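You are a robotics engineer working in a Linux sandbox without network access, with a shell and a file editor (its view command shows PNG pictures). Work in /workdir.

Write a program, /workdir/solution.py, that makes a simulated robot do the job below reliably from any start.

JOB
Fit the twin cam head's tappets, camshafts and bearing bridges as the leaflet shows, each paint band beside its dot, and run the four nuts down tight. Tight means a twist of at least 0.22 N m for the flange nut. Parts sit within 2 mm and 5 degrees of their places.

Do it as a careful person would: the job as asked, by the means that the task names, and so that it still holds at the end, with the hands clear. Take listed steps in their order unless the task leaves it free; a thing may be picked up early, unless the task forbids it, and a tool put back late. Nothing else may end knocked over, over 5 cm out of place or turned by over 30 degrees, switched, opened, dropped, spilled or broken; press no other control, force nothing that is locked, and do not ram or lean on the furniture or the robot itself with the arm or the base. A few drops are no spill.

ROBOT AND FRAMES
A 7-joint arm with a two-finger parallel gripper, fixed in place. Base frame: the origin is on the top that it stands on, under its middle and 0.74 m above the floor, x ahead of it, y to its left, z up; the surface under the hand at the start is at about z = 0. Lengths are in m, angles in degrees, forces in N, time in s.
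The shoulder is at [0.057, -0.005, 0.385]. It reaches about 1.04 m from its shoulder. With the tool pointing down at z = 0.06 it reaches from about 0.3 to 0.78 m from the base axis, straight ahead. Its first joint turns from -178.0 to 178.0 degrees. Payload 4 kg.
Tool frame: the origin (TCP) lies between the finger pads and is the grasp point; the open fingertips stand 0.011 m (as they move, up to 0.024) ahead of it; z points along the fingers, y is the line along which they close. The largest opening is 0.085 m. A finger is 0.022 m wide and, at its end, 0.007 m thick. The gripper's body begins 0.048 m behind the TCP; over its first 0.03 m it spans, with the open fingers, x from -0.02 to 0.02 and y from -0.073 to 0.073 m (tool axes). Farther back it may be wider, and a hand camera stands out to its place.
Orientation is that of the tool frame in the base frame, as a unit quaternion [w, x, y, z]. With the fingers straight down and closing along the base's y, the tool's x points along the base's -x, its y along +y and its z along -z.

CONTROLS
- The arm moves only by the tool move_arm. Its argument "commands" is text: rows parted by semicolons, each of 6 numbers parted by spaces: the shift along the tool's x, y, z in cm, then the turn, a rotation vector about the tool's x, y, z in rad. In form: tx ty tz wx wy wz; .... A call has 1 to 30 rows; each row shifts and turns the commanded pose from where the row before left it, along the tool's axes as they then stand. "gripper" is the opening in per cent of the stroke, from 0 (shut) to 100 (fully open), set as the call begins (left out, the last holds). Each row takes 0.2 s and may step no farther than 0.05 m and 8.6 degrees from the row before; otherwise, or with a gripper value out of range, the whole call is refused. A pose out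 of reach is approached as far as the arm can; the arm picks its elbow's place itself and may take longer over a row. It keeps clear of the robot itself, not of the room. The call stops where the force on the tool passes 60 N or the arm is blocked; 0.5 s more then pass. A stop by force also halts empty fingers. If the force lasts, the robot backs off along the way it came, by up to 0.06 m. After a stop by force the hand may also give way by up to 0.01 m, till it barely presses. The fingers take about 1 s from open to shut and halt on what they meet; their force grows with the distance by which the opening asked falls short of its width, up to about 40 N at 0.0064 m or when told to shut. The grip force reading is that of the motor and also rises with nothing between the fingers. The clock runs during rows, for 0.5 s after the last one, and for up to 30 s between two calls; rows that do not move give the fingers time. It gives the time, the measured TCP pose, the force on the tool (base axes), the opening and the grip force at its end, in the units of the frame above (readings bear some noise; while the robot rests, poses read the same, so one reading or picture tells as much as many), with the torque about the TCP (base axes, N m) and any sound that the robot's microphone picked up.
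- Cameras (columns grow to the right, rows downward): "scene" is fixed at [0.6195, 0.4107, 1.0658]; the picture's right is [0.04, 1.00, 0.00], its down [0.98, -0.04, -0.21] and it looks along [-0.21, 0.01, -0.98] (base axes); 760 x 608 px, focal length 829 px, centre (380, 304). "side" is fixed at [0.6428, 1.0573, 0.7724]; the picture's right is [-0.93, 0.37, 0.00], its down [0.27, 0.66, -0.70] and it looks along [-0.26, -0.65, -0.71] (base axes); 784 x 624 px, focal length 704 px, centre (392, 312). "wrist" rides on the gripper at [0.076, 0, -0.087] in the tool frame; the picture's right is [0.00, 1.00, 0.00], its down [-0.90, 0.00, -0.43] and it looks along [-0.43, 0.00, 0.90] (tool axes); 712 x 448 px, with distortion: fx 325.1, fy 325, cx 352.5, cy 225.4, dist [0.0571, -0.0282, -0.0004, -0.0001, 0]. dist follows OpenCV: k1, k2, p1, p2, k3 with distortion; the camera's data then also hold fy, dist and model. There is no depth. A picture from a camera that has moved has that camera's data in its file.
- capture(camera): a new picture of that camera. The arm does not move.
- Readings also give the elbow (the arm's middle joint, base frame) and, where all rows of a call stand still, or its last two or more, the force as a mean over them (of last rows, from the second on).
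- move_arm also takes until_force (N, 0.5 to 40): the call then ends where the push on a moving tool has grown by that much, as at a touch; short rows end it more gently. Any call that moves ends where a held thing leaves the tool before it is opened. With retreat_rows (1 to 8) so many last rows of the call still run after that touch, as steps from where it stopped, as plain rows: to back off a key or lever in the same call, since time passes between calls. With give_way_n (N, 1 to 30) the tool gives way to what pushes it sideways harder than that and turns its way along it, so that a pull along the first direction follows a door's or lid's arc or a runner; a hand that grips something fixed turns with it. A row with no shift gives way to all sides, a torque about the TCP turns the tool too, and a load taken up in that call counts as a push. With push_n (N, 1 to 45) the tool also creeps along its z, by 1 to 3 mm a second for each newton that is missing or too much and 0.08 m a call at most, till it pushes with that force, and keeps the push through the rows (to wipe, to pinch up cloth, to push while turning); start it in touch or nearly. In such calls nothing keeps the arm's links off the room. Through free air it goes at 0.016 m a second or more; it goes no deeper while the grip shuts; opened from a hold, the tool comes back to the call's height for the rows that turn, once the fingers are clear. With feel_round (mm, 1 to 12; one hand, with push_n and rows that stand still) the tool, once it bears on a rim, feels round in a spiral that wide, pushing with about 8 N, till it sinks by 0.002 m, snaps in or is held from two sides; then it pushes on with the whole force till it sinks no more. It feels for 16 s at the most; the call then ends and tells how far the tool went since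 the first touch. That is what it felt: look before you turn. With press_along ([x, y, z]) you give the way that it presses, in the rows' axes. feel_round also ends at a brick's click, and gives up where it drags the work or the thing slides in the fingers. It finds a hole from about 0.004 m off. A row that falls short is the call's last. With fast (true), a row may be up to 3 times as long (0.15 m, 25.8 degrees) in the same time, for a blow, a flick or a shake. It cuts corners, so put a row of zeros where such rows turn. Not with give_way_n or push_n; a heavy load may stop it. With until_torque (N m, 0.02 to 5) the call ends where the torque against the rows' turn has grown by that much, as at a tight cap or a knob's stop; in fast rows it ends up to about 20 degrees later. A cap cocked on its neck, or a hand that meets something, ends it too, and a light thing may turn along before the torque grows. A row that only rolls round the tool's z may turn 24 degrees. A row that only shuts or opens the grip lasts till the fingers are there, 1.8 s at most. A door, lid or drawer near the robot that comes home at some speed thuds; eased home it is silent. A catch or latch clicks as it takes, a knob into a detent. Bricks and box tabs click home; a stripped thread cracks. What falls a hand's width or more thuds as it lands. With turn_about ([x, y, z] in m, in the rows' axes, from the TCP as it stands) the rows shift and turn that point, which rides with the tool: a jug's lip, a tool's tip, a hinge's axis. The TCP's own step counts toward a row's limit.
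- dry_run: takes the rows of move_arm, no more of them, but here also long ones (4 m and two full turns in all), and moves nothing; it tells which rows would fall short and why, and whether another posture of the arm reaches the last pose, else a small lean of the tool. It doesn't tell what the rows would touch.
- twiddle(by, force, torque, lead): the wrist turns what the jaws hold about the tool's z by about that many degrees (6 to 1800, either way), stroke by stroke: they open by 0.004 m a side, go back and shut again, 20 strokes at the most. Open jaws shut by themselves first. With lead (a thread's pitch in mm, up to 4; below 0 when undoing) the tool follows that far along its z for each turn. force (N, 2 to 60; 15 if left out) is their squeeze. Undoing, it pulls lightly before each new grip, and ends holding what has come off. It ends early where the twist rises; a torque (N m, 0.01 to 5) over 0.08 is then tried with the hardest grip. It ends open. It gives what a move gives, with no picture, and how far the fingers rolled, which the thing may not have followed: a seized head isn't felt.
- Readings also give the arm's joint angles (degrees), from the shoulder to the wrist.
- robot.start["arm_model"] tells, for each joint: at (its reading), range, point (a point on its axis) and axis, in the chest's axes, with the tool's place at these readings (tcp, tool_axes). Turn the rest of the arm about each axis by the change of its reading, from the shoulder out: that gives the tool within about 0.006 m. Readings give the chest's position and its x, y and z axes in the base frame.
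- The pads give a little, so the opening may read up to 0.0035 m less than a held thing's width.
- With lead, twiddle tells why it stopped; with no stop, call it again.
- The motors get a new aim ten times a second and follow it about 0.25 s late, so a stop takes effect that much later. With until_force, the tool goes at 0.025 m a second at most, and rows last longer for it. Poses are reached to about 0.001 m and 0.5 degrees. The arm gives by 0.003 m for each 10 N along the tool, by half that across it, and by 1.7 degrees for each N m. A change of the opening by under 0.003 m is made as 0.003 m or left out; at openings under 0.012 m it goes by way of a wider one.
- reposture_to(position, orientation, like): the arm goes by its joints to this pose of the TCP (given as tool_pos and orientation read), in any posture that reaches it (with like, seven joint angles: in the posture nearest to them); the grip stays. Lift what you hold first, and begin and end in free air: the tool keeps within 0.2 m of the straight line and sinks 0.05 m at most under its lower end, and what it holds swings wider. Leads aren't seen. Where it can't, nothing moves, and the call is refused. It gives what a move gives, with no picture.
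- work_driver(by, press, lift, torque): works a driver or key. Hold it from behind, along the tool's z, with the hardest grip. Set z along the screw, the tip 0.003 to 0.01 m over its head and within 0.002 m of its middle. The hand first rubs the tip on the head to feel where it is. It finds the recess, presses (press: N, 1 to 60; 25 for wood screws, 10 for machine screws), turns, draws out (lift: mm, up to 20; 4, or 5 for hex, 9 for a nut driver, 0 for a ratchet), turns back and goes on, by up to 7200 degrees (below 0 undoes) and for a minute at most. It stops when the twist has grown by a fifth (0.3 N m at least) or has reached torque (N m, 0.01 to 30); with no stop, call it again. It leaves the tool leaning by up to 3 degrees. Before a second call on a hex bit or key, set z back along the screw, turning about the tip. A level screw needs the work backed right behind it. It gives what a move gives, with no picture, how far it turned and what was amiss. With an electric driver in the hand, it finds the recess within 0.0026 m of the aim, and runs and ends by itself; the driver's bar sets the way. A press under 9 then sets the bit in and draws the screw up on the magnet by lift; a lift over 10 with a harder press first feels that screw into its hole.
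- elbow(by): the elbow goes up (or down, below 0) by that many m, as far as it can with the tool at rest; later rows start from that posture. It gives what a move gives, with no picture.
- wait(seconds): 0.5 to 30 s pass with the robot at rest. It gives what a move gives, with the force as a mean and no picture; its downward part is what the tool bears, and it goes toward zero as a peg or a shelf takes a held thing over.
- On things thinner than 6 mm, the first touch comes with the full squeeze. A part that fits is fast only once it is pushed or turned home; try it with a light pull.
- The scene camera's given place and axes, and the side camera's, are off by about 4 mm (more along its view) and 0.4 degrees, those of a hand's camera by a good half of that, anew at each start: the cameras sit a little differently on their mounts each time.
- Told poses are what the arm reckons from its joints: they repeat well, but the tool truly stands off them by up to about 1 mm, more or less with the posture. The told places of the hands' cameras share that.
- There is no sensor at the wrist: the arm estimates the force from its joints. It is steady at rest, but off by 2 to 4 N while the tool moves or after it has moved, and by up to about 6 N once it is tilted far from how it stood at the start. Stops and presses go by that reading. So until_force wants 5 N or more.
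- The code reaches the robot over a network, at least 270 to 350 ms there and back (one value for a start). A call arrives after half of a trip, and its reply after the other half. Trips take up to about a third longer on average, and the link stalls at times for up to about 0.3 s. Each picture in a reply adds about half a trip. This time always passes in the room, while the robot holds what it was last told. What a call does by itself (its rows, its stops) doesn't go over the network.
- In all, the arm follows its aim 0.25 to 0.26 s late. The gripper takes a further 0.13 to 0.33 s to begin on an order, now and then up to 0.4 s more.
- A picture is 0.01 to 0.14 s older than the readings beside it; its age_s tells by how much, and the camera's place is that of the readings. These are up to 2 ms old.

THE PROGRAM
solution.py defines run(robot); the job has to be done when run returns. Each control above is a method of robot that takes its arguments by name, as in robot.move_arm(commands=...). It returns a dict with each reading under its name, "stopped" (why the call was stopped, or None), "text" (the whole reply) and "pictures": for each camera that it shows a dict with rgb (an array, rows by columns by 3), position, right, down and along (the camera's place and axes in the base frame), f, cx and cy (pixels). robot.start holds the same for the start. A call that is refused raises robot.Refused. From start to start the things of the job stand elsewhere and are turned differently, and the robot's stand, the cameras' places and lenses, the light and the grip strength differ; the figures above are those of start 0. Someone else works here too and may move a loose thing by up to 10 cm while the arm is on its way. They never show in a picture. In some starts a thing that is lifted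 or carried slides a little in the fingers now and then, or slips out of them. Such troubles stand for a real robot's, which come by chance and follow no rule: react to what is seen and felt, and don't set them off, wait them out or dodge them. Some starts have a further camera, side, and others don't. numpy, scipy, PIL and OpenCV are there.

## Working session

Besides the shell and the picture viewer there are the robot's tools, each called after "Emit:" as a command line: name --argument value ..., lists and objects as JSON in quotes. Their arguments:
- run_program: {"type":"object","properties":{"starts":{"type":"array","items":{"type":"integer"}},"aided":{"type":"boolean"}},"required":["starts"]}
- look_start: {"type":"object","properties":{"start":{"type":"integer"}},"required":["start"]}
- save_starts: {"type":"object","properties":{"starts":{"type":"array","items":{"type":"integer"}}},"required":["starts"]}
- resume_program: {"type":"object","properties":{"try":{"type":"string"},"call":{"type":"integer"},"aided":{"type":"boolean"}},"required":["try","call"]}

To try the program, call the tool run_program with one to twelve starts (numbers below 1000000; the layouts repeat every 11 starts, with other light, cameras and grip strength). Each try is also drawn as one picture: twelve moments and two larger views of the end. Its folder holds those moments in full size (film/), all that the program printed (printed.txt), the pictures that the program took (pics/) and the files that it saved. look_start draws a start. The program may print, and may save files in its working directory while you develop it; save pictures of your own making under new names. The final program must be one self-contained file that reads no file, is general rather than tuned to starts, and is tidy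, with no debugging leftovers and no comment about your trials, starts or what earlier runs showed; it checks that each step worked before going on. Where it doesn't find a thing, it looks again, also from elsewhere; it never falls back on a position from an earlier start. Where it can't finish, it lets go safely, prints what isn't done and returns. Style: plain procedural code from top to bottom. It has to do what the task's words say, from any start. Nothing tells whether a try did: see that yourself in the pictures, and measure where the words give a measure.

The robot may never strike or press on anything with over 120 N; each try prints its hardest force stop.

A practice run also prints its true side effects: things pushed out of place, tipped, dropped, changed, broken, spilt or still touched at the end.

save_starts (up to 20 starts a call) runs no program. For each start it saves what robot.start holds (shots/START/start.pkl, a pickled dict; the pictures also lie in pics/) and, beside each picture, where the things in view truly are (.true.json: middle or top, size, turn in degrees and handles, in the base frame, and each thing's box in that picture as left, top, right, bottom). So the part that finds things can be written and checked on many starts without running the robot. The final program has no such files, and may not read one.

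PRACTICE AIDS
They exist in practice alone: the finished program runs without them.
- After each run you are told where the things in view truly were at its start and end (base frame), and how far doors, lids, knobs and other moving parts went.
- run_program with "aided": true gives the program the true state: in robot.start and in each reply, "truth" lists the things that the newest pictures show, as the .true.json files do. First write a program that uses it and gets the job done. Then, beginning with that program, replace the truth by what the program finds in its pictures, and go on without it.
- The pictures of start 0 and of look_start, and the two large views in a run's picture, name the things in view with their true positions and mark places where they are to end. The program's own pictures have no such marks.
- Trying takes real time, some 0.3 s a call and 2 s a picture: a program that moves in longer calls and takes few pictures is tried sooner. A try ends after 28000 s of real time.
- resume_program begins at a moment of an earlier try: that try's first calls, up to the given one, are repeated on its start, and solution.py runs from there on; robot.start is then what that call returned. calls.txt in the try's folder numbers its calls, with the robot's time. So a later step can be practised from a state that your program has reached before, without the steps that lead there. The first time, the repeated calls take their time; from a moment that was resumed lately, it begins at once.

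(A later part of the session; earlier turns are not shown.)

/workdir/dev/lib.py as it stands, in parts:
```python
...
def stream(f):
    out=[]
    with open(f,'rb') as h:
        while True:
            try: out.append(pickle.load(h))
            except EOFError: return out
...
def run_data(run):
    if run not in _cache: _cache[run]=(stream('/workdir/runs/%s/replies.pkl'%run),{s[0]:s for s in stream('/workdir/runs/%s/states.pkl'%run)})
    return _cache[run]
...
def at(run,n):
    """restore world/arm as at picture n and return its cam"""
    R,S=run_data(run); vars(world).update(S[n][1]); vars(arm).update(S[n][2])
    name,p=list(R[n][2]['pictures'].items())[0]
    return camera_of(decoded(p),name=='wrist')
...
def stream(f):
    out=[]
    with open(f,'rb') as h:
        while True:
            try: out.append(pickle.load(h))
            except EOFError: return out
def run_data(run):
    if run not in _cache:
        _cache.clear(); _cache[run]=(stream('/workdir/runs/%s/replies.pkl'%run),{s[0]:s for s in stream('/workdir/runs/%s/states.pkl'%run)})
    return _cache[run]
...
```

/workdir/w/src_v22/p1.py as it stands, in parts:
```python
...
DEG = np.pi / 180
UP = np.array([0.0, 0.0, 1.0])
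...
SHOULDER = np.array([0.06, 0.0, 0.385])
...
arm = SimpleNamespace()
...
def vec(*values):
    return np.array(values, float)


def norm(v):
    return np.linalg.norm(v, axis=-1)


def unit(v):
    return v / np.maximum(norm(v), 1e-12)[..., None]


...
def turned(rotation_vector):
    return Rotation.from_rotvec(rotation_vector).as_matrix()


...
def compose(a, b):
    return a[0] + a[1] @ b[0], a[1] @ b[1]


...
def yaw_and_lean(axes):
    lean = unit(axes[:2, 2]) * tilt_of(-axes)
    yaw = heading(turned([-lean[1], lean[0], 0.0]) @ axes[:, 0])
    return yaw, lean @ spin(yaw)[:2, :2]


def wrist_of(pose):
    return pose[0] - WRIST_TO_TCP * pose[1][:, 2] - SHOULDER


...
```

View /workdir/shots/2/pics/000_scene.png

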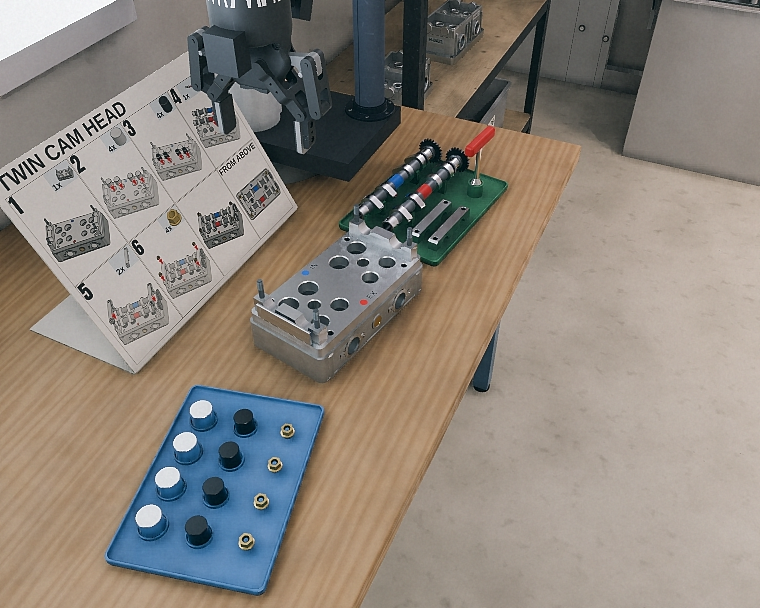

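```bash
cd /workdir && cat > w/t61.py <<'E'
exec(open('/workdir/dev/lib.py').read())
import collections,re
R,S=run_data('021_start2')
at('021_start2',1007); base=arm.aim
rows=[]
for n in range(1008,1444):
    name,kw,r=R[n]
    if name!='dry_run': continue
    p=base
    for row in kw['commands'].split(';'):
        v=vec(*row.split()); p=compose(p,(v[:3]/100,turned(v[3:])))
    if p[0][0]<0.15:
        m=re.search(r'row (\d+): (.*?); short by ([\d.]+)',r['text']); t=re.search(r'turned by (\[.*?\])',r['text'])
        w=wrist_of(p); y,l=yaw_and_lean(p[1])
        rows.append((norm(w[:2]),n,(p[0]*1000).round(),round(y/DEG),(l/DEG).round(),(w*1000).round(),round(norm(w)*1000),m and (m.group(2)[:22],m.group(3)),t and t.group(1)))
for r in sorted(rows,key=lambda r:r[0])[::5]: print(*r[1:])
E
python3 w/t61.py; grep -n -A3 "fit_part inlet camshaft" runs/017_start2[34]/log.txt runs/018_start2/log.txt runs/018_start4/log.txt runs/018_start7/log.txt | cut -c1-220 | head -40
```

```text
1171 [ 45. 263.  34.] -7 [-21.   3.] [ 93. 233. -62.] 258 ('the arm would meet the', '0.088') None
1055 [ 35. 264.  32.] 172 [-3. -3.] [-43. 250. -44.] 258 ('the arm would meet the', '0.086') None
1193 [ 46. 263.  34.] -7 [-24.   3.] [109. 231. -69.] 264 ('the arm would meet the', '0.089') None
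1107 [ 40. 264.  32.] 172 [9. 0.] [ 28. 257. -47.] 263 ('the arm would meet the', '0.086') None
1081 [ 34. 264.  33.] 172 [-6. -3.] [-60. 253. -45.] 264 ('the arm would meet the', '0.086') None
1149 [ 31. 264.  34.] 172 [-12.  -6.] [-97. 242. -50.] 265 ('the arm would meet the', '0.011') None
1009 [ 36. 264.  31.] -8 [0. 0.] [-24. 264. -45.] 269 ('the arm would meet the', '0.086') [-30.0, 4.0, 0.0]
1231 [ 28. 264.  36.] 170 [-21. -12.] [-150.  219.  -66.] 274 ('the arm would meet the', '0.039') None
1243 [ 26. 263.  37.] 169 [-23. -15.] [-168.  208.  -75.] 277 ('the arm would meet the', '0.045') None
1333 [ 46. 263.  33.] -8 [-24.   0.] [111. 246. -69.] 278 ('the arm would meet the', '0.087') None
1141 [ 41. 264.  33.] 172 [12.  3.] [ 47. 271. -49.] 279 ('the arm would meet the', '0.083') [-29.0, 4.0, 6.0]
1263 [ 34. 265.  32.] 172 [-6.  0.] [-58. 269. -45.] 279 ('the arm would meet the', '0.084') [-30.0, 4.0, -3.0]
1185 [ 28. 264.  36.] -9 [21.  9.] [-148.  234.  -64.] 285 ('the arm would meet the', '0.053') None
1135 [ 44. 264.  34.] -8 [-18.  -3.] [ 80. 266. -57.] 284 ('the arm would meet the', '0.084') [-28.0, 4.0, 9.0]
1223 [ 45. 264.  34.] 172 [21.  3.] [ 97. 263. -62.] 288 ('the arm would meet the', '0.084') [-28.0, 4.0, 11.0]
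1273 [ 33. 265.  32.] 172 [-9. -0.] [-75. 271. -47.] 286 ('the arm would meet the', '0.083') [-29.0, 4.0, -5.0]
1017 [ 35. 265.  32.] -8 [ 3. -3.] [-39. 283. -44.] 289 ('the arm would meet the', '0.082') [-30.0, 4.0, -2.0]
1289 [ 31. 265.  33.] 172 [-12.   0.] [-92. 274. -50.] 293 ('the arm would meet the', '0.083') [-29.0, 4.0, -6.0]
1091 [ 41. 264.  34.] -8 [-12.  -6.] [ 49. 287. -50.] 295 ('the arm would meet the', '0.079') [-29.0, 5.0, 6.0]
1117 [ 43. 264.  34.] -9 [-15.  -6.] [ 66. 284. -53.] 297 ('the arm would meet the', '0.08') [-29.0, 5.0, 8.0]
1147 [ 44. 264.  35.] -9 [-18.  -6.] [ 83. 282. -58.] 299 ('the arm would meet the', '0.08') [-28.0, 5.0, 9.0]
1353 [ 45. 264.  35.] 171 [21.  6.] [ 99. 279. -63.] 302 ('the arm would meet the', '0.08') [-28.0, 5.0, 11.0]
1071 [ 36. 265.  32.] 172 [0. 6.] [-19. 297. -45.] 301 ('the arm would meet the', '0.079') [-30.0, 4.0, 0.0]
1233 [ 27. 265.  35.] 171 [-24.  -6.] [-162.  253.  -69.] 308 ('the arm would meet the', '0.084') None
1389 [ 31. 265.  33.] 173 [-12.   3.] [-90. 290. -49.] 307 ('the arm would meet the', '0.08') [-29.0, 4.0, -6.0]
1249 [ 34. 265.  33.] -7 [ 6. -6.] [-54. 302. -45.] 310 ('the arm would meet the', '0.077') [-24.0, -18.0, 0.0]
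1129 [ 43. 265.  35.] -9 [-15.  -9.] [ 68. 300. -55.] 313 ('the arm would meet the', '0.077') [-23.0, -17.0, 9.0]
1211 [ 44. 265.  35.] 171 [18.  9.] [ 85. 297. -59.] 315 ('the arm would meet the', '0.077') [-28.0, 5.0, 9.0]
1319 [ 45. 264.  36.] -9 [-21.  -9.] [101. 294. -64.] 318 ('the arm would meet the', '0.077') [-22.0, -17.0, 11.0]
1383 [ 33. 266.  34.] 173 [-9.  6.] [-71. 304. -47.] 315 ('the arm would meet the', '0.077') [-29.0, 3.0, -5.0]
1345 [ 28. 265.  33.] 172 [-21.  -0.] [-142.  280.  -63.] 321 ('the arm would meet the', '0.083') [-28.0, 4.0, -11.0]
1393 [ 32. 266.  34.] 173 [-12.   6.] [-88. 306. -50.] 322 ('the arm would meet the', '0.076') [-29.0, 3.0, -6.0]
1187 [ 41. 265.  36.] 171 [12. 12.] [ 54. 319. -53.] 328 ('the arm would meet the', '0.073') [-29.0, 5.0, 6.0]
1343 [ 43. 265.  36.] 171 [15. 12.] [ 70. 316. -57.] 329 ('the arm would meet the', '0.073') [-29.0, 5.0, 8.0]
1381 [ 30. 266.  34.] -7 [15. -6.] [-105.  308.  -53.] 329 ('the arm would meet the', '0.076') [-23.0, -19.0, -3.0]
1439 [ 45. 265.  36.] 170 [21. 12.] [103. 310. -66.] 333 ('the arm would meet the', '0.074') [-27.0, 6.0, 10.0]
1261 [ 37. 266.  34.] -8 [ -0. -12.] [-15. 329. -48.] 333 ('the arm would meet the', '0.072') [-24.0, -18.0, 4.0]
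1371 [ 35. 266.  34.] -7 [  3. -12.] [-32. 332. -48.] 337 ('the arm would meet the', '0.071') [-24.0, -18.0, 3.0]
1299 [ 42. 266.  36.] -9 [-12. -15.] [ 56. 335. -56.] 344 ('the arm would meet the', '0.07') [-14.0, 3.0, 3.0]
1323 [ 40. 266.  36.] 171 [ 9. 15.] [ 39. 338. -54.] 344 ('the arm would meet the', '0.07') [-15.0, 3.0, 2.0]
1271 [ 37. 266.  34.] -8 [ -0. -15.] [-13. 346. -52.] 350 ('the arm would meet the', '0.069') [-15.0, 2.0, 0.0]
1433 [ 42. 267.  37.] 170 [12. 18.] [ 58. 351. -60.] 361 ('the arm would meet the', '0.065') [-14.0, 3.0, 3.0]
1293 [ 38. 267.  35.] -8 [ -3. -18.] [  7. 359. -56.] 364 ('the arm would meet the', '0.064') [-12.0, -8.0, 4.0]
1403 [ 38. 267.  36.] -8 [ -3. -21.] [  9. 375. -61.] 380 ('the arm would meet the', '0.06') [-12.0, -8.0, 4.0]
runs/017_start23/log.txt:308:> fit_part inlet camshaft <[ 0. 28. 86.] y0.0>
runs/017_start23/log.txt-309-  < plan_for  {grip=<[ 6.8  0.  16.7] y0.0 l[3. 0.]> take=<[318.  670.6  32. ] y84.0> put=<[ 0. 28. 86.] y0.0>}
runs/017_start23/log.txt-310-  > pick {inlet camshaft <[318.  670.6  32. ] y84.0> n157 s0.84 m0.47 d[-0.2  3.9  0. ] [ 0. -0.  2.]} {grip=<[ 6.8  0.  16.7] y0.0 l[3. 0.]> take=<[318.  670.6  32. ] y84.0> put=<[ 0. 28. 86
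runs/017_start23/log.txt-311-    #161 t253.8 16r <[318.3 676.9 169.4] y84.2 l[2.8 0.1]> e[-0.3 -0.5 -0.6] F[-0.9  0.  -1. ] T-0.01 g28.3/0 j7 11  
--
runs/017_start24/log.txt:308:> fit_part inlet camshaft <[ 0. 28. 86.] y0.0>
runs/017_start24/log.txt-309-  #159 dry would fall short: row 2 (row 2: the arm would meet the robot's body; short by 0.032 m and 
runs/017_start24/log.txt-310-  #161 dry would fall short: row 2 (row 2: the arm would meet the robot's body; short by 0.034 m and 
runs/017_start24/log.txt-311-  #163 dry would fall short: row 2 (row 2: the arm would meet the robot's body; short by 0.024 m and 
```

```bash
cd /workdir && sed -n 303,325p runs/017_start24/log.txt | cut -c1-250; cat > w/t61.py <<'E'
exec(open('/workdir/dev/lib.py').read())
import collections,re
for run,a,b in (('017_start24',150,175),('021_start2',1004,1010),('018_start2',0,10000),('020_start2',0,10000)):
    R=stream('/workdir/runs/%s/replies.pkl'%run); print(run); last=None; k=0
    for n in range(a,min(b,len(R))):
        name,kw,r=R[n]
        if name=='move_arm': last=r
        if name=='dry_run' and 'short' in r['text'] and last and k<5:
            w,x,y,z=last['orientation']; p=vec(*last['tool_pos']),Rotation.from_quat([x,y,z,w]).as_matrix()
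            for row in kw['commands'].split(';'):
                v=vec(*row.split()); p=compose(p,(v[:3]/100,turned(v[3:])))
            y,l=yaw_and_lean(p[1]); k+=1
            print(n,(p[0]*1000).round(),round(y/DEG),(l/DEG).round(),last['finger_gap'],last['joint angles'],r['text'][20:230])
E
python3 w/t61.py
```

```text
  #157 pic wrist settle[ 0.1  0.  -0.5] e[ 0.1  0.  -0.2]
  < fit track_head {head <[342.8 312.4   0. ] y168.6> n194 s0.84 m0.68 d[ 0.2 -0.1  0. ] [ 0.  0. -0.]}
  < fit height_over {exhaust tappet <[274.8 354.8  70.2] y-11.4> n37 s0.77 m0.50 d[0.  0.1 0.2] [ 0.  0. -0.]}
  < height_over  0.0002
< fit_part  True
> fit_part inlet camshaft <[ 0. 28. 86.] y0.0>
  #159 dry would fall short: row 2 (row 2: the arm would meet the robot's body; short by 0.032 m and 
  #161 dry would fall short: row 2 (row 2: the arm would meet the robot's body; short by 0.034 m and 
  #163 dry would fall short: row 2 (row 2: the arm would meet the robot's body; short by 0.024 m and 
  #165 dry would fall short: row 2 (row 2: the arm would meet the robot's body; short by 0.03 m and 0
  #167 dry would fall short: row 4 (row 4: the arm would meet the robot's body; short by 0.032 m and 
  #169 dry would fall short: row 2 (row 2: the arm would meet the robot's body; short by 0.025 m and 
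  #171 dry would fall short: row 2 (row 2: the arm would meet the robot's body; short by 0.021 m and 
  #173 dry would fall short: row 2 (row 2: the arm would meet the robot's body; short by 0.037 m and 
  #175 dry would fall short: row 2 (row 2: the arm would meet the robot's body; short by 0.036 m and 
  #177 dry would fall short: row 2 (row 2: the arm would meet the robot's body; short by 0.013 m and 
  #179 dry would fall short: row 2 (row 2: the arm would meet the robot's body; short by 0.028 m and 
  #181 dry would fall short: row 2 (row 2: the arm would meet the robot's body; short by 0.029 m and 
  #183 dry would fall short: row 2 (row 2: the arm would meet the robot's body; short by 0.016 m and 
  #185 dry would fall short: row 4 (row 4: the arm would meet the robot's body; short by 0.03 m and 0
  #187 dry would fall short: row 4 (row 4: the arm would meet the robot's body; short by 0.024 m and 
  #189 dry would fall short: row 4 (row 4: the arm would meet the robot's body; short by 0.033 m and 
  #191 dry would fall short: row 2 (row 2: the arm would meet the robot's body; short by 0.009 m and 
017_start24
159 [ 35. 266.  44.] -13 [ 0. -0.] 0.0285 [58.2, 40.5, 5.5, 110.3, -16.1, 32.8, -51.6] w 2 (row 2: the arm would meet the robot's body; short by 0.032 m and 0.0 degrees; no clear posture reaches the last pose from here; it does with the tool turned by [-13.0, -8.0, 0.0] degrees about the base axe
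161 [ 36. 265.  44.] -13 [-3. -0.] 0.0285 [58.2, 40.5, 5.5, 110.3, -16.1, 32.8, -51.6] w 2 (row 2: the arm would meet the robot's body; short by 0.034 m and 0.0 degrees; no clear posture reaches the last pose from here; it does with the tool turned by [-13.0, -8.0, 1.0] degrees about the base axe
163 [ 35. 266.  44.] -13 [ 0. -3.] 0.0285 [58.2, 40.5, 5.5, 110.3, -16.1, 32.8, -51.6] w 2 (row 2: the arm would meet the robot's body; short by 0.024 m and 0.0 degrees; no clear posture reaches the last pose from here; it does with the tool turned by [-13.0, -8.0, 1.0] degrees about the base axe
165 [ 34. 266.  44.] -13 [ 3. -0.] 0.0285 [58.2, 40.5, 5.5, 110.3, -16.1, 32.8, -51.6] w 2 (row 2: the arm would meet the robot's body; short by 0.03 m and 0.0 degrees; no clear posture reaches the last pose from here; it does with the tool turned by [-13.0, -8.0, -1.0] degrees about the base axe
167 [ 35. 266.  44.] 167 [-0.  0.] 0.0285 [58.2, 40.5, 5.5, 110.3, -16.1, 32.8, -51.6] w 4 (row 4: the arm would meet the robot's body; short by 0.032 m and 0.0 degrees; no clear posture reaches the last pose from here; it does with the tool turned by [-15.0, 3.0, 0.0] degrees about the base axes
021_start2
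1009 [ 35. 263.  30.] -8 [-0.  0.] 0.0848 [24.4, 57.6, -9.7, 42.3, 8.2, 80.6, -123.0] w 3 (row 3: the arm would meet the robot's body; short by 0.086 m and 0.0 degrees; no clear posture reaches the last pose from here; it does with the tool turned by [-30.0, 4.0, 0.0] degrees about the base axes
018_start2
020_start2
```

```bash
cd /workdir && for r in runs/01[5-9]_start*; do n=$(grep -c -i -E "left the|leaves the|slipped|slid|thud" $r/log.txt 2>/dev/null); [ "$n" != 0 ] && echo "$r $n"; done; grep -h -o -i -E "[^;]*(left the|leaves the|slipped|slid|thud)[^;]*" runs/01[5-9]_start*/log.txt | sed -E 's/^.*j7 -?[0-9]+//; s/[0-9.]+/N/g' | sort | uniq -c | sort -rn | head
```

```text
runs/015_start7 1
runs/015_start9 2
runs/016_start10 1
runs/016_start13 1
runs/017_start27 1
runs/017_start28 1
runs/017_start30 1
runs/017_start31 1
runs/018_start0 4
runs/018_start1 4
runs/018_start2 4
runs/018_start3 3
runs/018_start4 2
runs/018_start5 4
runs/018_start6 3
runs/018_start7 4
runs/018_start8 4
runs/018_start9 2
runs/019_start30 1
     33  gap=N heard: thud
      4  stopped in row N: the held thing left the tool
      3   stopped in row N: the held thing left the tool
      3   heard: thud 
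      2  until_torque=N stopped in row N: the held thing left the tool
      1  gap=N stopped in row N: the held thing left the tool
      1   heard: thud, thud 
      1   heard: thud, thud
```

```bash
cd /workdir && for r in 016_start10 016_start13 017_start27 017_start28 017_start30 017_start31 019_start30; do echo == $r; grep -i -E -B7 -A2 "left the|thud" runs/$r/log.txt | cut -c1-200 | sed -E 's/^ +//' | head -11; done; for r in 019_start10 019_start27 019_start30 019_start31; do echo == $r; cat runs/$r/printed.txt | head -5; done
```

```text
== 016_start10
#75 pic wrist settle[-0.2  0.1  0.2] e[-0.4  0.2 -0.1]
< fit pick {inlet tappet <[718.7 319.7  29.3] y150.0> n95 s0.99 m0.81 d[0.  0.1 0.3] [ 0.  0. -0.]}
#76 t115.4 9r <[716.8 321.2  45.6] y149.9 l[-5.9 -0.3]> e[ 0.2  0.3 -0.5] F[-1.3  0.5  0.9] T0.05 g37.1/0 j7 128 until_force=7 
< lower_to  -0.0005
#77 t117.8 1r <[716.9 321.3  46. ] y149.9 l[-5.9 -0.3]> e[ 0.3  0.4 -0.1] F[-2.   0.1  2.8] T0.09 g27.4/42 j7 128 gap=0 
< pick  True
> insert <[75. 28. 70.] y180.0>
#78 t121.5 26r <[499.1 348.9 169.1] y78.4 l[-5.9 -0.2]> e[253.  -34.6  -0.9] F[-1.5 -1.3 -2.9] T0.01 g0.0/32 j7 59  heard: thud ; stopped in row 15: the held thing left the tool; the commanded pos
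#79 t124.8 12r <[246.  384.5 170.8] y-4.9 l[-5.7 -0.4]> e[-0.1  1.   0.8] F[ 0.5  1.1 -0.1] T0.15 g0.0/32 j7 -19  
< insert  False
== 016_start13
#217 pic wrist settle[0.1 0.6 0.4] e[-0.1  0.2 -0. ]
< fit pick {inlet camshaft <[ 42.8 265.   33.2] y172.2> n286 s0.96 m0.62 d[ 0.1 -0.2  1.2] [-0.   0.  -0.1]}
#218 t277.7 9r <[ 35.4 268.8  48.3] y-7.8 l[-0.1 -9.1]> e[ 0.2  0.1 -0.2] F[-0.5  1.   0.4] T0.10 g28.4/0 j7 -110 until_force=7 
< lower_to  -0.0002
#219 t279.4 1r <[ 35.4 268.6  48.5] y-7.8 l[-0.1 -9.1]> e[ 0.2 -0.1 -0. ] F[-0.7  0.6  0.3] T-0.06 g19.6/38 j7 -110 gap=0 
< pick  True
> insert <[ 0. 28. 86.] y0.0>
#220 t281.1 14r <[ 34.9 268.3 165.4] y-7.9 l[-0.1 -8.7]> e[-295.2  -21.9   -4.6] F[-1.4  0.1 -0.4] T-0.21 g0.0/26 j7 -107  stopped in row 5: the held thing left the tool; the commanded pose is now
#221 t283.7 9r <[330.2 290.2 169.6] y-11.1 l[-0.  -9.3]> e[ 0.1  0.  -0.4] F[-2.2  1.  -0.8] T0.01 g0.0/27 j7 -69  
< insert  False
== 017_start27
#57 pic wrist settle[0.  0.2 0.4] e[-0.2  0.   0.2]
< fit pick {inlet tappet <[323.7 -20.1  29.3] y75.0> n93 s0.97 m0.77 d[ 0.  -0.   0.3] [ 0.  0. -0.]}
#58 t86.7 10r <[323.5 -20.   45.3] y74.8 l[-0.   0.2]> e[-0.2  0.1 -0.5] F[ 0.9 -1.   0.8] T0.02 g37.1/0 j7 109 until_force=7 
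< lower_to  -0.0005
#59 t88.3 1r <[323.5 -20.   45.6] y74.8 l[-0.   0.2]> e[-0.2  0.1 -0.2] F[ 0.8 -1.   1.5] T0.03 g28.1/36 j7 109 gap=0 
< pick  True
> insert <[34.2 28.  70. ] y-45.0>
#60 t90.3 14r <[323.1  12.2 169.8] y78.7 l[-0.3 -0.2]> e[   2.5 -265.4   -0.2] F[-0.2 -1.2 -0.1] T-0.20 g0.0/24 j7 100  heard: thud ; stopped in row 6: the held thing left the tool; the commanded 
< insert  False
> survey [324.1 -19.9  29. ] ..
== 017_start28
#233 pic wrist settle[ 0.2  1.  -0.4] e[ 0.2 -0.2  0. ]
< fit pick {nut <[569.8 402.9  19.5] y49.0> n158 s0.97 m0.77 d[-0.1 -0.2  0.5] [-0.  -0.   0.7]}
#234 t352.1 9r <[569.7 402.1  38.3] y48.9 l[-0.2 -0.4]> e[-0.1 -0.8  0.5] F[-0.2  0.6  0.9] T-0.04 g20.0/0 j7 -7 until_force=7 
< lower_to  0.0005
#235 t353.5 1r <[569.9 402.1  38.6] y48.9 l[-0.1 -0.3]> e[ 0.1 -0.8  0.8] F[-0.4  0.6  1. ] T-0.01 g12.9/28 j7 -7 gap=0 
< pick  True
> insert <[-102.5  -47.3  120. ] y0.0>
#236 t356.4 19r <[533.5 409.  171.2] y87.9 l[-0.2 -0.4]> e[ 65.8 -12.5   1.2] F[0.5 0.3 0.4] T0.02 g0.0/21 j7 26  heard: thud ; stopped in row 11: the held thing left the tool; the commanded pose 
< insert  False
> survey [567.9 402.5  19. ] ..
== 017_start30
#39 pic wrist settle[0.2 0.3 0.5] e[0.2 0.1 0.2]
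< fit pick {inlet tappet <[604.3 270.3  29.4] y45.0> n93 s0.97 m0.85 d[-0.3 -0.5  0.4] [-0.  0.  0.]}
#40 t65.3 10r <[604.8 271.4  45.9] y45.0 l[-0.1  0. ]> e[0.5 1.  0.1] F[0.7 0.  0.9] T-0.01 g37.2/0 j7 15 until_force=7 
< lower_to  0.0001
#41 t66.9 1r <[604.8 271.5  46.4] y45.0 l[-0.1  0. ]> e[0.5 1.1 0.6] F[0.7 0.3 1.3] T0.01 g28.1/40 j7 15 gap=0 
< pick  True
> insert <[-34.2  28.   70. ] y0.0>
#42 t69.0 16r <[529.5 277.8 169.8] y51.4 l[-0.  -0.4]> e[319.3 -22.8  -0.2] F[0.8 0.1 0.8] T0.00 g0.0/18 j7 16  stopped in row 7: the held thing left the tool; the commanded pose is now the measur
< insert  False
> survey [603.6 271.4  29. ] ..
== 017_start31
#75 pic wrist settle[-0.1 -0.1 -0.1] e[0.1 0.2 0. ]
< fit pick {inlet tappet <[ 707.6 -306.4   29.6] y-60.0> n96 s1.00 m0.80 d[-0.1 -0.2  0.6] [-0.  0.  0.]}
#76 t114.9 10r <[ 708.7 -305.7   45.5] y-59.7 l[-0.2  0.1]> e[ 1.1  0.7 -0.3] F[ 1.7 -1.2 -0.1] T0.03 g37.2/0 j7 -34 until_force=7 
< lower_to  -0.0003
#77 t116.5 1r <[ 708.7 -305.7   45.7] y-59.7 l[-0.2  0.1]> e[ 1.1  0.7 -0.1] F[ 1.4 -1.3 -0.1] T0.00 g27.9/33 j7 -34 gap=0 
< pick  True
> insert <[75. 28. 70.] y0.0>
#78 t118.1 16r <[ 708.4 -306.1  162.9] y-59.7 l[-0.1  0.2]> e[ 159.  -344.3   -7.1] F[ 0.8 -1.6  0.1] T0.08 g0.0/23 j7 -34  stopped in row 4: the held thing left the tool; the commanded pose is no
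< insert  False
> survey [ 707.5 -305.    29. ] ..
== 019_start30
#75 pic wrist settle[-0.2 -0.   0.1] e[0.  0.1 0.1]
< fit pick {inlet tappet <[698.5 303.3  29.6] y-0.0> n96 s1.00 m0.79 d[-0.  -0.1  0.6] [-0.  0.  0.]}
#76 t120.0 10r <[699.2 303.1  35.3] y0.0 l[-0.1  0. ]> e[ 0.8 -0.2  0.1] F[1.3 0.  0.9] T0.17 g37.2/0 j7 -24 until_force=7 
< lower_to  0.0001
#77 t121.5 1r <[698.8 303.4  35.3] y0.0 l[-0.1  0. ]> e[0.4 0.1 0.1] F[ 1.  -0.3  1. ] T0.13 g28.1/40 j7 -24 gap=0 
< pick  True
> insert <[75. 28. 70.] y0.0>
#78 t125.7 18r <[259.8 401.3 170.7] y73.7 l[-0.1 -0.5]> e[27.3 -5.8  0.7] F[ 2.2 -0.1  1. ] T-0.18 g0.0/28 j7 -2  heard: thud, thud ; stopped in row 17: the held thing left the tool; the commanded
< insert  False
> survey [697.8 304.9  29. ] ..
== 019_start10
robot time 228, calls 128, pics 37, real 312
== 019_start27
robot time 130, calls 87, pics 28, real 168
== 019_start30
Not done: the inlet tappet at x = 75 mm, y = 28 mm on the head.
robot time 184, calls 102, pics 37, real 232
== 019_start31
robot time 131, calls 87, pics 28, real 169
```

```bash
cd /workdir && cat > w/t62.py <<'E'
exec(open('/workdir/dev/lib.py').read())
import sys
def swivel(r):
    w,x,y,z=r['orientation']; p=vec(*r['tool_pos']),Rotation.from_quat([x,y,z,w]).as_matrix()
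    w=wrist_of(p); e=vec(*r['elbow'])-SHOULDER; a=unit(w); side=unit(np.cross(UP,a)); up=np.cross(a,side)
    return np.arctan2(e@side,e@up)/DEG
for run in sys.argv[1:]:
    R=stream('/workdir/runs/%s/replies.pkl'%run)
    s=[(n,swivel(r),r['elbow'][2]) for n,(name,kw,r) in enumerate(R) if name in('move_arm','start')]
    a=np.array(s); print(run,'swivel start %.0f'%a[0,1],'pct',np.percentile(a[:,1],[0,5,50,95,100]).round(),'elbow z min %.2f at #%d'%(a[:,2].min(),a[a[:,2].argmin(),0]))
    if run=='021_start4':
        for n,(name,kw,r) in enumerate(R):
            if name=='move_arm' and 940<n<1080: print(n,r['tool_pos'],round(swivel(r)),r['elbow'],r['joint angles'],(r['stopped'] or '')[:50])
E
python3 w/t62.py 017_start2[0-9] 017_start3[01] 021_start0 021_start2 021_start4 021_start9 2>&1 | cut -c1-220
```

```text
Traceback (most recent call last):
  File "/workdir/w/t62.py", line 8, in <module>
    R=stream('/workdir/runs/%s/replies.pkl'%run)
  File "<string>", line 46, in stream
FileNotFoundError: [Errno 2] No such file or directory: '/workdir/runs/017_start2[0-9]/replies.pkl'
```

```bash
cd /workdir && python3 w/t62.py $(cd runs; ls -d 017_start* 021_start*) 2>&1 | cut -c1-200
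```

```text
017_start20 swivel start 1 pct [-61. -51. -27.  33.  45.] elbow z min 0.43 at #147
017_start21 swivel start -8 pct [-55. -39. -16.  38.  47.] elbow z min 0.44 at #495
017_start22 swivel start -34 pct [-46. -38. -12.  43.  55.] elbow z min 0.44 at #194
017_start23 swivel start -51 pct [-51. -43. -19.  49.  56.] elbow z min 0.44 at #218
017_start24 swivel start -6 pct [-44. -33. -16.  31.  41.] elbow z min 0.44 at #76
017_start25 swivel start -24 pct [-46. -31.   1.  39.  52.] elbow z min 0.47 at #217
017_start26 swivel start -3 pct [-57. -45.  -5.  35.  44.] elbow z min 0.44 at #149
017_start27 swivel start -4 pct [-13.  -5.  -1.  13.  42.] elbow z min 0.58 at #11
017_start28 swivel start -4 pct [-42. -37.  -1.  46.  60.] elbow z min 0.41 at #77
017_start29 swivel start -5 pct [-69. -56. -12.  29.  38.] elbow z min 0.46 at #501
017_start30 swivel start -5 pct [-35. -14.  -6.  17.  36.] elbow z min 0.47 at #82
017_start31 swivel start 26 pct [-33. -28.  -7.  14.  26.] elbow z min 0.45 at #76
021_start0 swivel start -37 pct [-63. -33.   6.  50.  63.] elbow z min 0.36 at #753
021_start2 swivel start -7 pct [-91. -72. -33.  -0.  39.] elbow z min 0.32 at #87
021_start4 swivel start -6 pct [-86. -65. -23.  80. 114.] elbow z min 0.30 at #1113
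942 [-0.0115, 0.3277, 0.252] -65 [0.286, 0.2531, 0.634] [50.3, 54.6, -92.4, 118.5, 57.2, 75.7, 86.5] 
944 [0.2325, 0.3015, 0.3279] -14 [0.1629, 0.0361, 0.7908] [22.8, 15.6, -45.6, 109.1, 12.5, 60.3, -60.4] 
945 [0.3384, 0.289, 0.3606] -9 [0.1672, 0.0541, 0.788] [29.7, 16.8, -21.1, 96.6, 6.3, 67.8, -142.8] 
947 [0.6303, 0.3246, 0.2528] -15 [0.382, 0.1411, 0.616] [24.6, 56.8, -14.9, 44.5, 12.5, 80.0, -125.3] 
949 [0.63, 0.3245, 0.2535] -15 [0.381, 0.141, 0.6171] [24.6, 56.7, -14.9, 44.7, 12.5, 79.8, -125.4] 
950 [0.3196, -0.1263, 0.2271] 0 [0.1489, -0.0411, 0.7939] [-21.4, 13.4, 5.5, 131.6, -2.0, 33.2, -139.2] stopped in row 16: the force on the tool passed it
951 [0.3101, -0.1374, 0.2275] -2 [0.129, -0.0508, 0.7972] [-33.1, 11.8, -5.8, 134.4, 4.2, 29.2, -130.6] stopped in row 3: the force on the tool passed its
952 [0.3163, -0.146, 0.2145] -8 [0.1409, -0.1221, 0.779] [-54.0, 20.7, -19.4, 126.8, -2.8, 37.1, -73.9] stopped in row 9: the arm was blocked (hand on som
953 [0.305, -0.1379, 0.2129] -11 [0.148, -0.1302, 0.775] [-53.8, 22.3, -24.0, 125.4, 5.2, 41.3, -50.9] stopped in row 8: the arm was blocked (hand on som
954 [0.3062, -0.1356, 0.2141] -11 [0.1462, -0.1312, 0.775] [-54.7, 22.2, -24.7, 125.5, 4.6, 41.3, -49.2] 
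955 [0.3355, -0.1608, 0.2063] -7 [0.1688, -0.1231, 0.772] [-46.4, 23.2, -12.8, 123.2, -2.1, 37.5, -74.2] stopped in row 7: the force on the tool passed its
956 [0.3411, -0.1621, 0.2035] -6 [0.1861, -0.118, 0.7691] [-41.3, 24.3, -10.1, 121.3, 0.8, 39.2, -75.3] stopped in row 3: the force on the tool passed its
957 [0.48, -0.1664, 0.1943] -18 [0.259, -0.1699, 0.714] [-39.2, 38.8, -26.6, 99.1, 20.9, 49.7, -18.7] stopped in row 14: the force on the tool passed it
958 [0.4557, -0.1714, 0.1943] -23 [0.2272, -0.192, 0.7202] [-47.5, 37.7, -37.2, 106.8, 33.4, 45.7, 14.8] stopped in row 8: the force on the tool passed its
959 [0.4559, -0.1704, 0.1946] -24 [0.227, -0.197, 0.7169] [-48.3, 38.4, -38.0, 105.9, 32.5, 46.8, 16.4] 
960 [0.4394, -0.1731, 0.1933] -25 [0.2159, -0.2029, 0.7189] [-50.8, 38.0, -39.8, 108.2, 34.2, 46.5, 23.2] stopped in row 3: the arm was blocked (upper arm o
961 [0.4247, -0.1744, 0.1973] -22 [0.2039, -0.1839, 0.735] [-50.2, 34.2, -36.8, 112.7, 33.3, 41.9, 17.0] stopped in row 3: the force on the tool passed its
962 [0.4048, -0.1775, 0.2008] -15 [0.2039, -0.148, 0.752] [-44.0, 29.7, -27.8, 116.2, 29.5, 38.9, -2.5] stopped in row 5: the force on the tool passed its
963 [0.3678, -0.1917, 0.191] -4 [0.23, -0.0971, 0.7571] [-28.0, 27.8, -5.9, 118.7, 21.1, 37.4, -55.0] stopped in row 11: the force on the tool passed it
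965 [0.3681, -0.1903, 0.1906] -5 [0.2249, -0.1042, 0.7569] [-30.6, 27.8, -7.3, 118.6, 18.9, 37.1, -53.0] 
966 [0.5394, 0.3304, 0.2416] -41 [0.3891, 0.055, 0.6411] [10.9, 53.2, -50.0, 71.6, 40.1, 70.4, 28.3] 
968 [0.1007, 0.3359, 0.2234] -26 [0.2132, 0.1388, 0.7511] [44.5, 30.2, -52.9, 120.7, 34.7, 45.4, -29.3] 
970 [-0.0083, 0.3389, 0.2233] -27 [0.1611, 0.186, 0.748] [63.5, 30.9, -51.9, 119.1, 34.0, 46.1, -46.4] 
972 [-0.0088, 0.3349, 0.2235] -65 [0.2879, 0.267, 0.6169] [51.5, 57.4, -88.6, 119.6, 61.3, 73.3, 85.4] 
974 [0.0744, 0.333, 0.2233] -15 [0.1428, 0.141, 0.772] [61.7, 23.4, -33.1, 121.8, 19.6, 39.9, -95.0] 
975 [0.102, 0.3318, 0.2235] -5 [0.1039, 0.1371, 0.7798] [74.4, 20.1, -10.2, 122.3, 5.6, 37.8, -155.3] 
977 [0.5307, 0.331, 0.2244] -3 [0.309, 0.1631, 0.6821] [34.2, 45.0, -1.5, 73.2, 1.2, 61.6, -125.7] 
979 [0.5305, 0.3311, 0.2244] -3 [0.3089, 0.163, 0.683] [34.3, 45.0, -1.4, 73.3, 1.2, 61.5, -125.7] 
980 [0.2457, 0.6416, 0.1682] -8 [0.182, 0.352, 0.5809] [71.6, 62.3, -6.4, 47.2, 6.1, 70.7, -134.4] 
981 [0.2462, 0.6416, 0.1356] -8 [0.184, 0.359, 0.566] [71.7, 64.5, -6.0, 48.5, 6.0, 67.3, -134.3] 
983 [0.2597, 0.7025, 0.1686] -23 [0.2109, 0.357, 0.5479] [67.9, 67.5, -21.8, 38.8, 21.6, 68.2, -49.5] 
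984 [0.2593, 0.7024, 0.1407] -22 [0.213, 0.3609, 0.5369] [67.9, 69.1, -21.2, 40.3, 21.7, 65.0, -50.1] 
986 [0.1821, 0.7201, 0.1696] -34 [0.1899, 0.37, 0.5358] [71.5, 69.4, -34.0, 38.1, 34.5, 70.6, 29.8] 
987 [0.182, 0.7203, 0.1401] -34 [0.192, 0.3739, 0.5239] [71.4, 71.2, -33.3, 39.6, 34.7, 67.6, 29.0] 
989 [0.1681, 0.6597, 0.1696] -46 [0.2242, 0.3549, 0.54] [66.4, 69.0, -47.6, 46.1, 44.7, 78.0, 113.1] 
990 [0.1682, 0.6597, 0.1363] -45 [0.226, 0.3602, 0.5238] [66.3, 71.3, -46.6, 47.6, 45.4, 74.7, 112.3] 
992 [0.1683, 0.6597, 0.1364] -45 [0.2269, 0.3602, 0.5249] [66.2, 71.2, -46.6, 47.6, 45.4, 74.6, 112.3] 
993 [0.1683, 0.6597, 0.1364] -45 [0.2269, 0.3602, 0.5249] [66.2, 71.2, -46.6, 47.6, 45.4, 74.6, 112.3] 
994 [-0.1758, 0.6273, 0.1709] -50 [0.027, 0.393, 0.531] [95.9, 70.3, -51.4, 44.9, 48.2, 80.0, 112.0] 
995 [-0.175, 0.6271, 0.1325] -49 [0.028, 0.399, 0.513] [95.7, 72.9, -50.2, 46.6, 49.0, 76.2, 111.2] 
997 [-0.1935, 0.6875, 0.17] -38 [-0.0091, 0.389, 0.529] [101.1, 70.6, -37.7, 36.6, 38.2, 72.3, 28.8] 
998 [-0.1939, 0.6871, 0.1361] -37 [-0.0089, 0.3941, 0.5141] [100.8, 72.6, -36.9, 38.4, 38.6, 68.7, 28.1] 
1000 [-0.1161, 0.7113, 0.1694] -28 [0.0219, 0.3889, 0.5419] [96.4, 68.5, -26.9, 37.8, 26.4, 69.3, -51.3] 
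1001 [-0.1163, 0.7109, 0.136] -27 [0.0219, 0.3938, 0.5279] [96.4, 70.4, -26.2, 39.7, 26.7, 65.5, -51.7] 
1003 [-0.0975, 0.6511, 0.1698] -13 [0.004, 0.3701, 0.5768] [99.4, 63.0, -12.2, 46.3, 11.5, 71.6, -136.4] 
1004 [-0.098, 0.651, 0.1322] -13 [0.002, 0.3779, 0.5608] [99.5, 65.5, -11.7, 47.8, 11.5, 67.6, -136.6] 
1006 [-0.0981, 0.6512, 0.1315] -13 [0.002, 0.378, 0.56] [99.6, 65.6, -11.6, 47.8, 11.5, 67.5, -136.6] 
1007 [0.6305, 0.3442, 0.2517] -41 [0.4141, 0.1172, 0.5808] [19.3, 62.8, -42.7, 40.4, 37.3, 85.5, 44.1] 
1009 [0.3369, 0.3653, 0.3588] -30 [0.2661, 0.068, 0.745] [20.4, 31.7, -52.8, 85.8, 25.9, 75.1, 14.0] 
1011 [-0.0081, 0.3467, 0.2513] -23 [0.1469, 0.1629, 0.7631] [64.3, 26.7, -49.6, 115.7, 26.9, 49.6, -39.3] 
1013 [-0.0112, 0.3276, 0.2517] -63 [0.2822, 0.249, 0.6421] [50.3, 53.1, -90.8, 118.4, 56.2, 74.1, 87.6] 
1015 [0.2319, 0.3005, 0.3274] -13 [0.1569, 0.0381, 0.793] [25.3, 14.9, -42.9, 109.4, 12.0, 60.1, -60.5] 
1016 [0.3373, 0.288, 0.3593] -8 [0.1629, 0.0549, 0.7889] [30.8, 16.4, -19.4, 97.1, 5.6, 67.5, -142.0] 
1018 [0.6303, 0.3232, 0.2535] -15 [0.3811, 0.14, 0.618] [24.5, 56.6, -14.7, 44.8, 12.3, 79.8, -125.2] 
1022 [0.6303, 0.3232, 0.2534] -15 [0.3811, 0.14, 0.618] [24.5, 56.6, -14.7, 44.9, 12.3, 79.7, -125.2] 
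1023 [0.5555, 0.3867, 0.1703] -14 [0.362, 0.181, 0.6149] [31.9, 57.0, -14.3, 60.3, 13.6, 64.3, -129.4] 
1025 [0.5555, 0.3878, 0.0706] -14 [0.386, 0.1979, 0.5628] [32.2, 65.1, -13.5, 62.4, 15.3, 54.3, -130.7] 
1027 [0.5547, 0.3874, 0.0372] -13 [0.391, 0.2059, 0.5429] [32.7, 68.1, -12.3, 62.2, 14.9, 51.4, -131.9] 
1028 [0.5557, 0.3877, 0.0378] -13 [0.391, 0.2059, 0.5429] [32.7, 68.2, -12.2, 61.9, 14.7, 51.5, -132.3] 
1029 [0.4637, 0.407, 0.1698] -20 [0.3661, 0.15, 0.632] [27.1, 54.4, -22.5, 70.9, 5.6, 61.0, -129.9] 
1030 [0.4639, 0.407, 0.1697] -20 [0.3661, 0.1511, 0.632] [27.2, 54.4, -22.5, 70.8, 5.6, 61.0, -129.9] 
1031 [0.4639, 0.406, 0.1698] -12 [0.3178, 0.1912, 0.657] [37.5, 50.0, -14.3, 76.2, 13.2, 55.4, -139.9] 
1032 [0.3319, 0.3339, 0.2457] -11 [0.221, 0.1171, 0.756] [37.7, 28.5, -18.4, 103.2, 11.3, 49.9, -141.8] 
1034 [0.3319, 0.334, 0.2457] -10 [0.2212, 0.1181, 0.7549] [37.7, 28.6, -18.4, 103.0, 11.3, 50.1, -141.8] 
1035 [0.6296, 0.3433, 0.2521] -49 [0.423, 0.1079, 0.5681] [17.7, 64.9, -51.1, 39.6, 44.5, 88.2, 42.1] 
1037 [0.338, 0.3661, 0.3595] -38 [0.2961, 0.06, 0.7279] [16.3, 36.1, -62.9, 85.1, 32.4, 78.4, 8.3] 
1039 [-0.0089, 0.3465, 0.252] -29 [0.171, 0.1731, 0.7519] [59.7, 30.0, -57.7, 115.5, 32.4, 52.1, -45.4] 
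1041 [-0.0112, 0.3278, 0.2527] -71 [0.2939, 0.268, 0.6098] [50.9, 58.5, -96.0, 118.3, 59.4, 80.2, 83.3] 
1043 [0.2324, 0.3011, 0.3272] -17 [0.1759, 0.031, 0.788] [18.7, 17.2, -51.5, 109.1, 15.1, 60.8, -63.3] 
1044 [0.3377, 0.2897, 0.3601] -11 [0.1739, 0.048, 0.787] [25.6, 17.5, -26.8, 96.6, 8.3, 67.9, -144.8] 
1046 [0.63, 0.3232, 0.2536] -19 [0.386, 0.1322, 0.616] [22.9, 57.0, -19.7, 45.0, 16.6, 80.0, -127.0] 
1048 [0.6297, 0.3231, 0.2534] -19 [0.386, 0.1311, 0.6161] [22.9, 56.9, -19.7, 45.2, 16.6, 79.9, -127.1] 
1049 [0.4709, 0.3694, 0.1701] -15 [0.329, 0.1592, 0.666] [31.6, 48.3, -18.4, 81.3, 17.2, 53.1, -144.8] 
1050 [0.4707, 0.3694, 0.1045] -15 [0.3509, 0.177, 0.6321] [32.3, 54.3, -17.1, 82.9, 19.4, 45.7, -146.4] 
1052 [0.4811, 0.4105, 0.1698] -35 [0.382, 0.146, 0.6139] [25.5, 57.6, -40.1, 71.2, 37.1, 64.3, -68.1] 
1053 [0.4801, 0.4106, 0.0535] -33 [0.406, 0.1719, 0.5522] [27.4, 67.1, -35.0, 73.4, 41.7, 52.6, -71.3] 
1055 [0.4713, 0.4722, 0.1693] -52 [0.404, 0.175, 0.553] [28.2, 67.2, -56.3, 60.2, 52.4, 75.7, 13.8] 
1056 [0.4712, 0.4722, 0.1384] -51 [0.4092, 0.179, 0.5391] [28.3, 69.3, -54.8, 61.3, 53.3, 72.5, 13.0] 
1058 [0.4617, 0.4104, 0.17] -63 [0.437, 0.103, 0.5411] [16.7, 69.0, -70.1, 74.8, 64.0, 77.7, 95.2] 
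1059 [0.4618, 0.41, 0.0531] -63 [0.4551, 0.1159, 0.4729] [17.6, 78.7, -64.3, 76.7, 71.9, 68.4, 91.7] 
1064 [0.462, 0.4099, 0.0534] -63 [0.4551, 0.1159, 0.4729] [17.6, 78.7, -64.4, 76.7, 72.0, 68.4, 91.7] 
1065 [0.4761, 0.4081, 0.1704] -40 [0.421, 0.119, 0.5659] [19.3, 65.2, -43.0, 58.4, 21.0, 75.2, -71.6] 
1066 [0.4776, 0.4073, 0.0513] -40 [0.444, 0.133, 0.4959] [20.0, 75.2, -40.0, 59.1, 24.1, 65.2, -69.5] 
1067 [0.4773, 0.4074, 0.0477] -40 [0.4441, 0.133, 0.495] [20.1, 75.4, -39.8, 59.2, 24.2, 64.8, -69.5] 
1068 [0.476, 0.4082, 0.0272] -41 [0.4471, 0.135, 0.479] [20.2, 77.6, -40.0, 58.7, 25.4, 63.5, -69.6] 
1069 [0.4762, 0.4081, 0.0274] -41 [0.4469, 0.1351, 0.48] [20.1, 77.6, -40.1, 58.8, 25.4, 63.5, -69.6] 
1070 [0.4621, 0.1981, 0.2277] -45 [0.2969, -0.206, 0.6651] [-39.3, 49.1, -64.2, 135.0, 146.7, 15.8, -83.5] stopped in row 20: the arm was blocked (upper arm 
1071 [0.4758, 0.4088, 0.1703] -41 [0.4222, 0.1171, 0.564] [19.0, 65.4, -43.9, 58.5, 21.9, 75.2, -71.9] 
1072 [0.478, 0.4078, 0.051] -41 [0.4439, 0.1309, 0.4948] [19.8, 75.4, -40.6, 59.2, 24.9, 65.1, -69.8] 
1073 [0.4773, 0.4077, 0.0472] -41 [0.4451, 0.1319, 0.493] [19.9, 75.6, -40.5, 59.3, 25.0, 64.7, -69.8] 
1074 [0.4766, 0.4087, 0.0274] -40 [0.447, 0.1359, 0.4811] [20.3, 77.4, -39.6, 58.8, 25.1, 63.3, -69.3] stopped in row 7: the force on the tool changed by
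1075 [0.4766, 0.4088, 0.0273] -40 [0.447, 0.1359, 0.4811] [20.3, 77.4, -39.6, 58.8, 25.1, 63.3, -69.3] 
1076 [0.4765, 0.408, 0.0678] -40 [0.4399, 0.1311, 0.5092] [20.0, 73.4, -40.1, 59.9, 23.5, 65.8, -69.8] 
1077 [0.33, 0.3308, 0.2465] -26 [0.2811, 0.0781, 0.735] [21.2, 34.4, -44.4, 102.8, 29.0, 55.1, -83.4] 
1079 [0.3302, 0.3307, 0.2463] -26 [0.2809, 0.078, 0.7339] [21.2, 34.5, -44.4, 102.6, 29.0, 55.2, -83.3] 
021_start9 swivel start -39 pct [-102.  -77.  -45.   -7.   17.] elbow z min 0.26 at #1444
```

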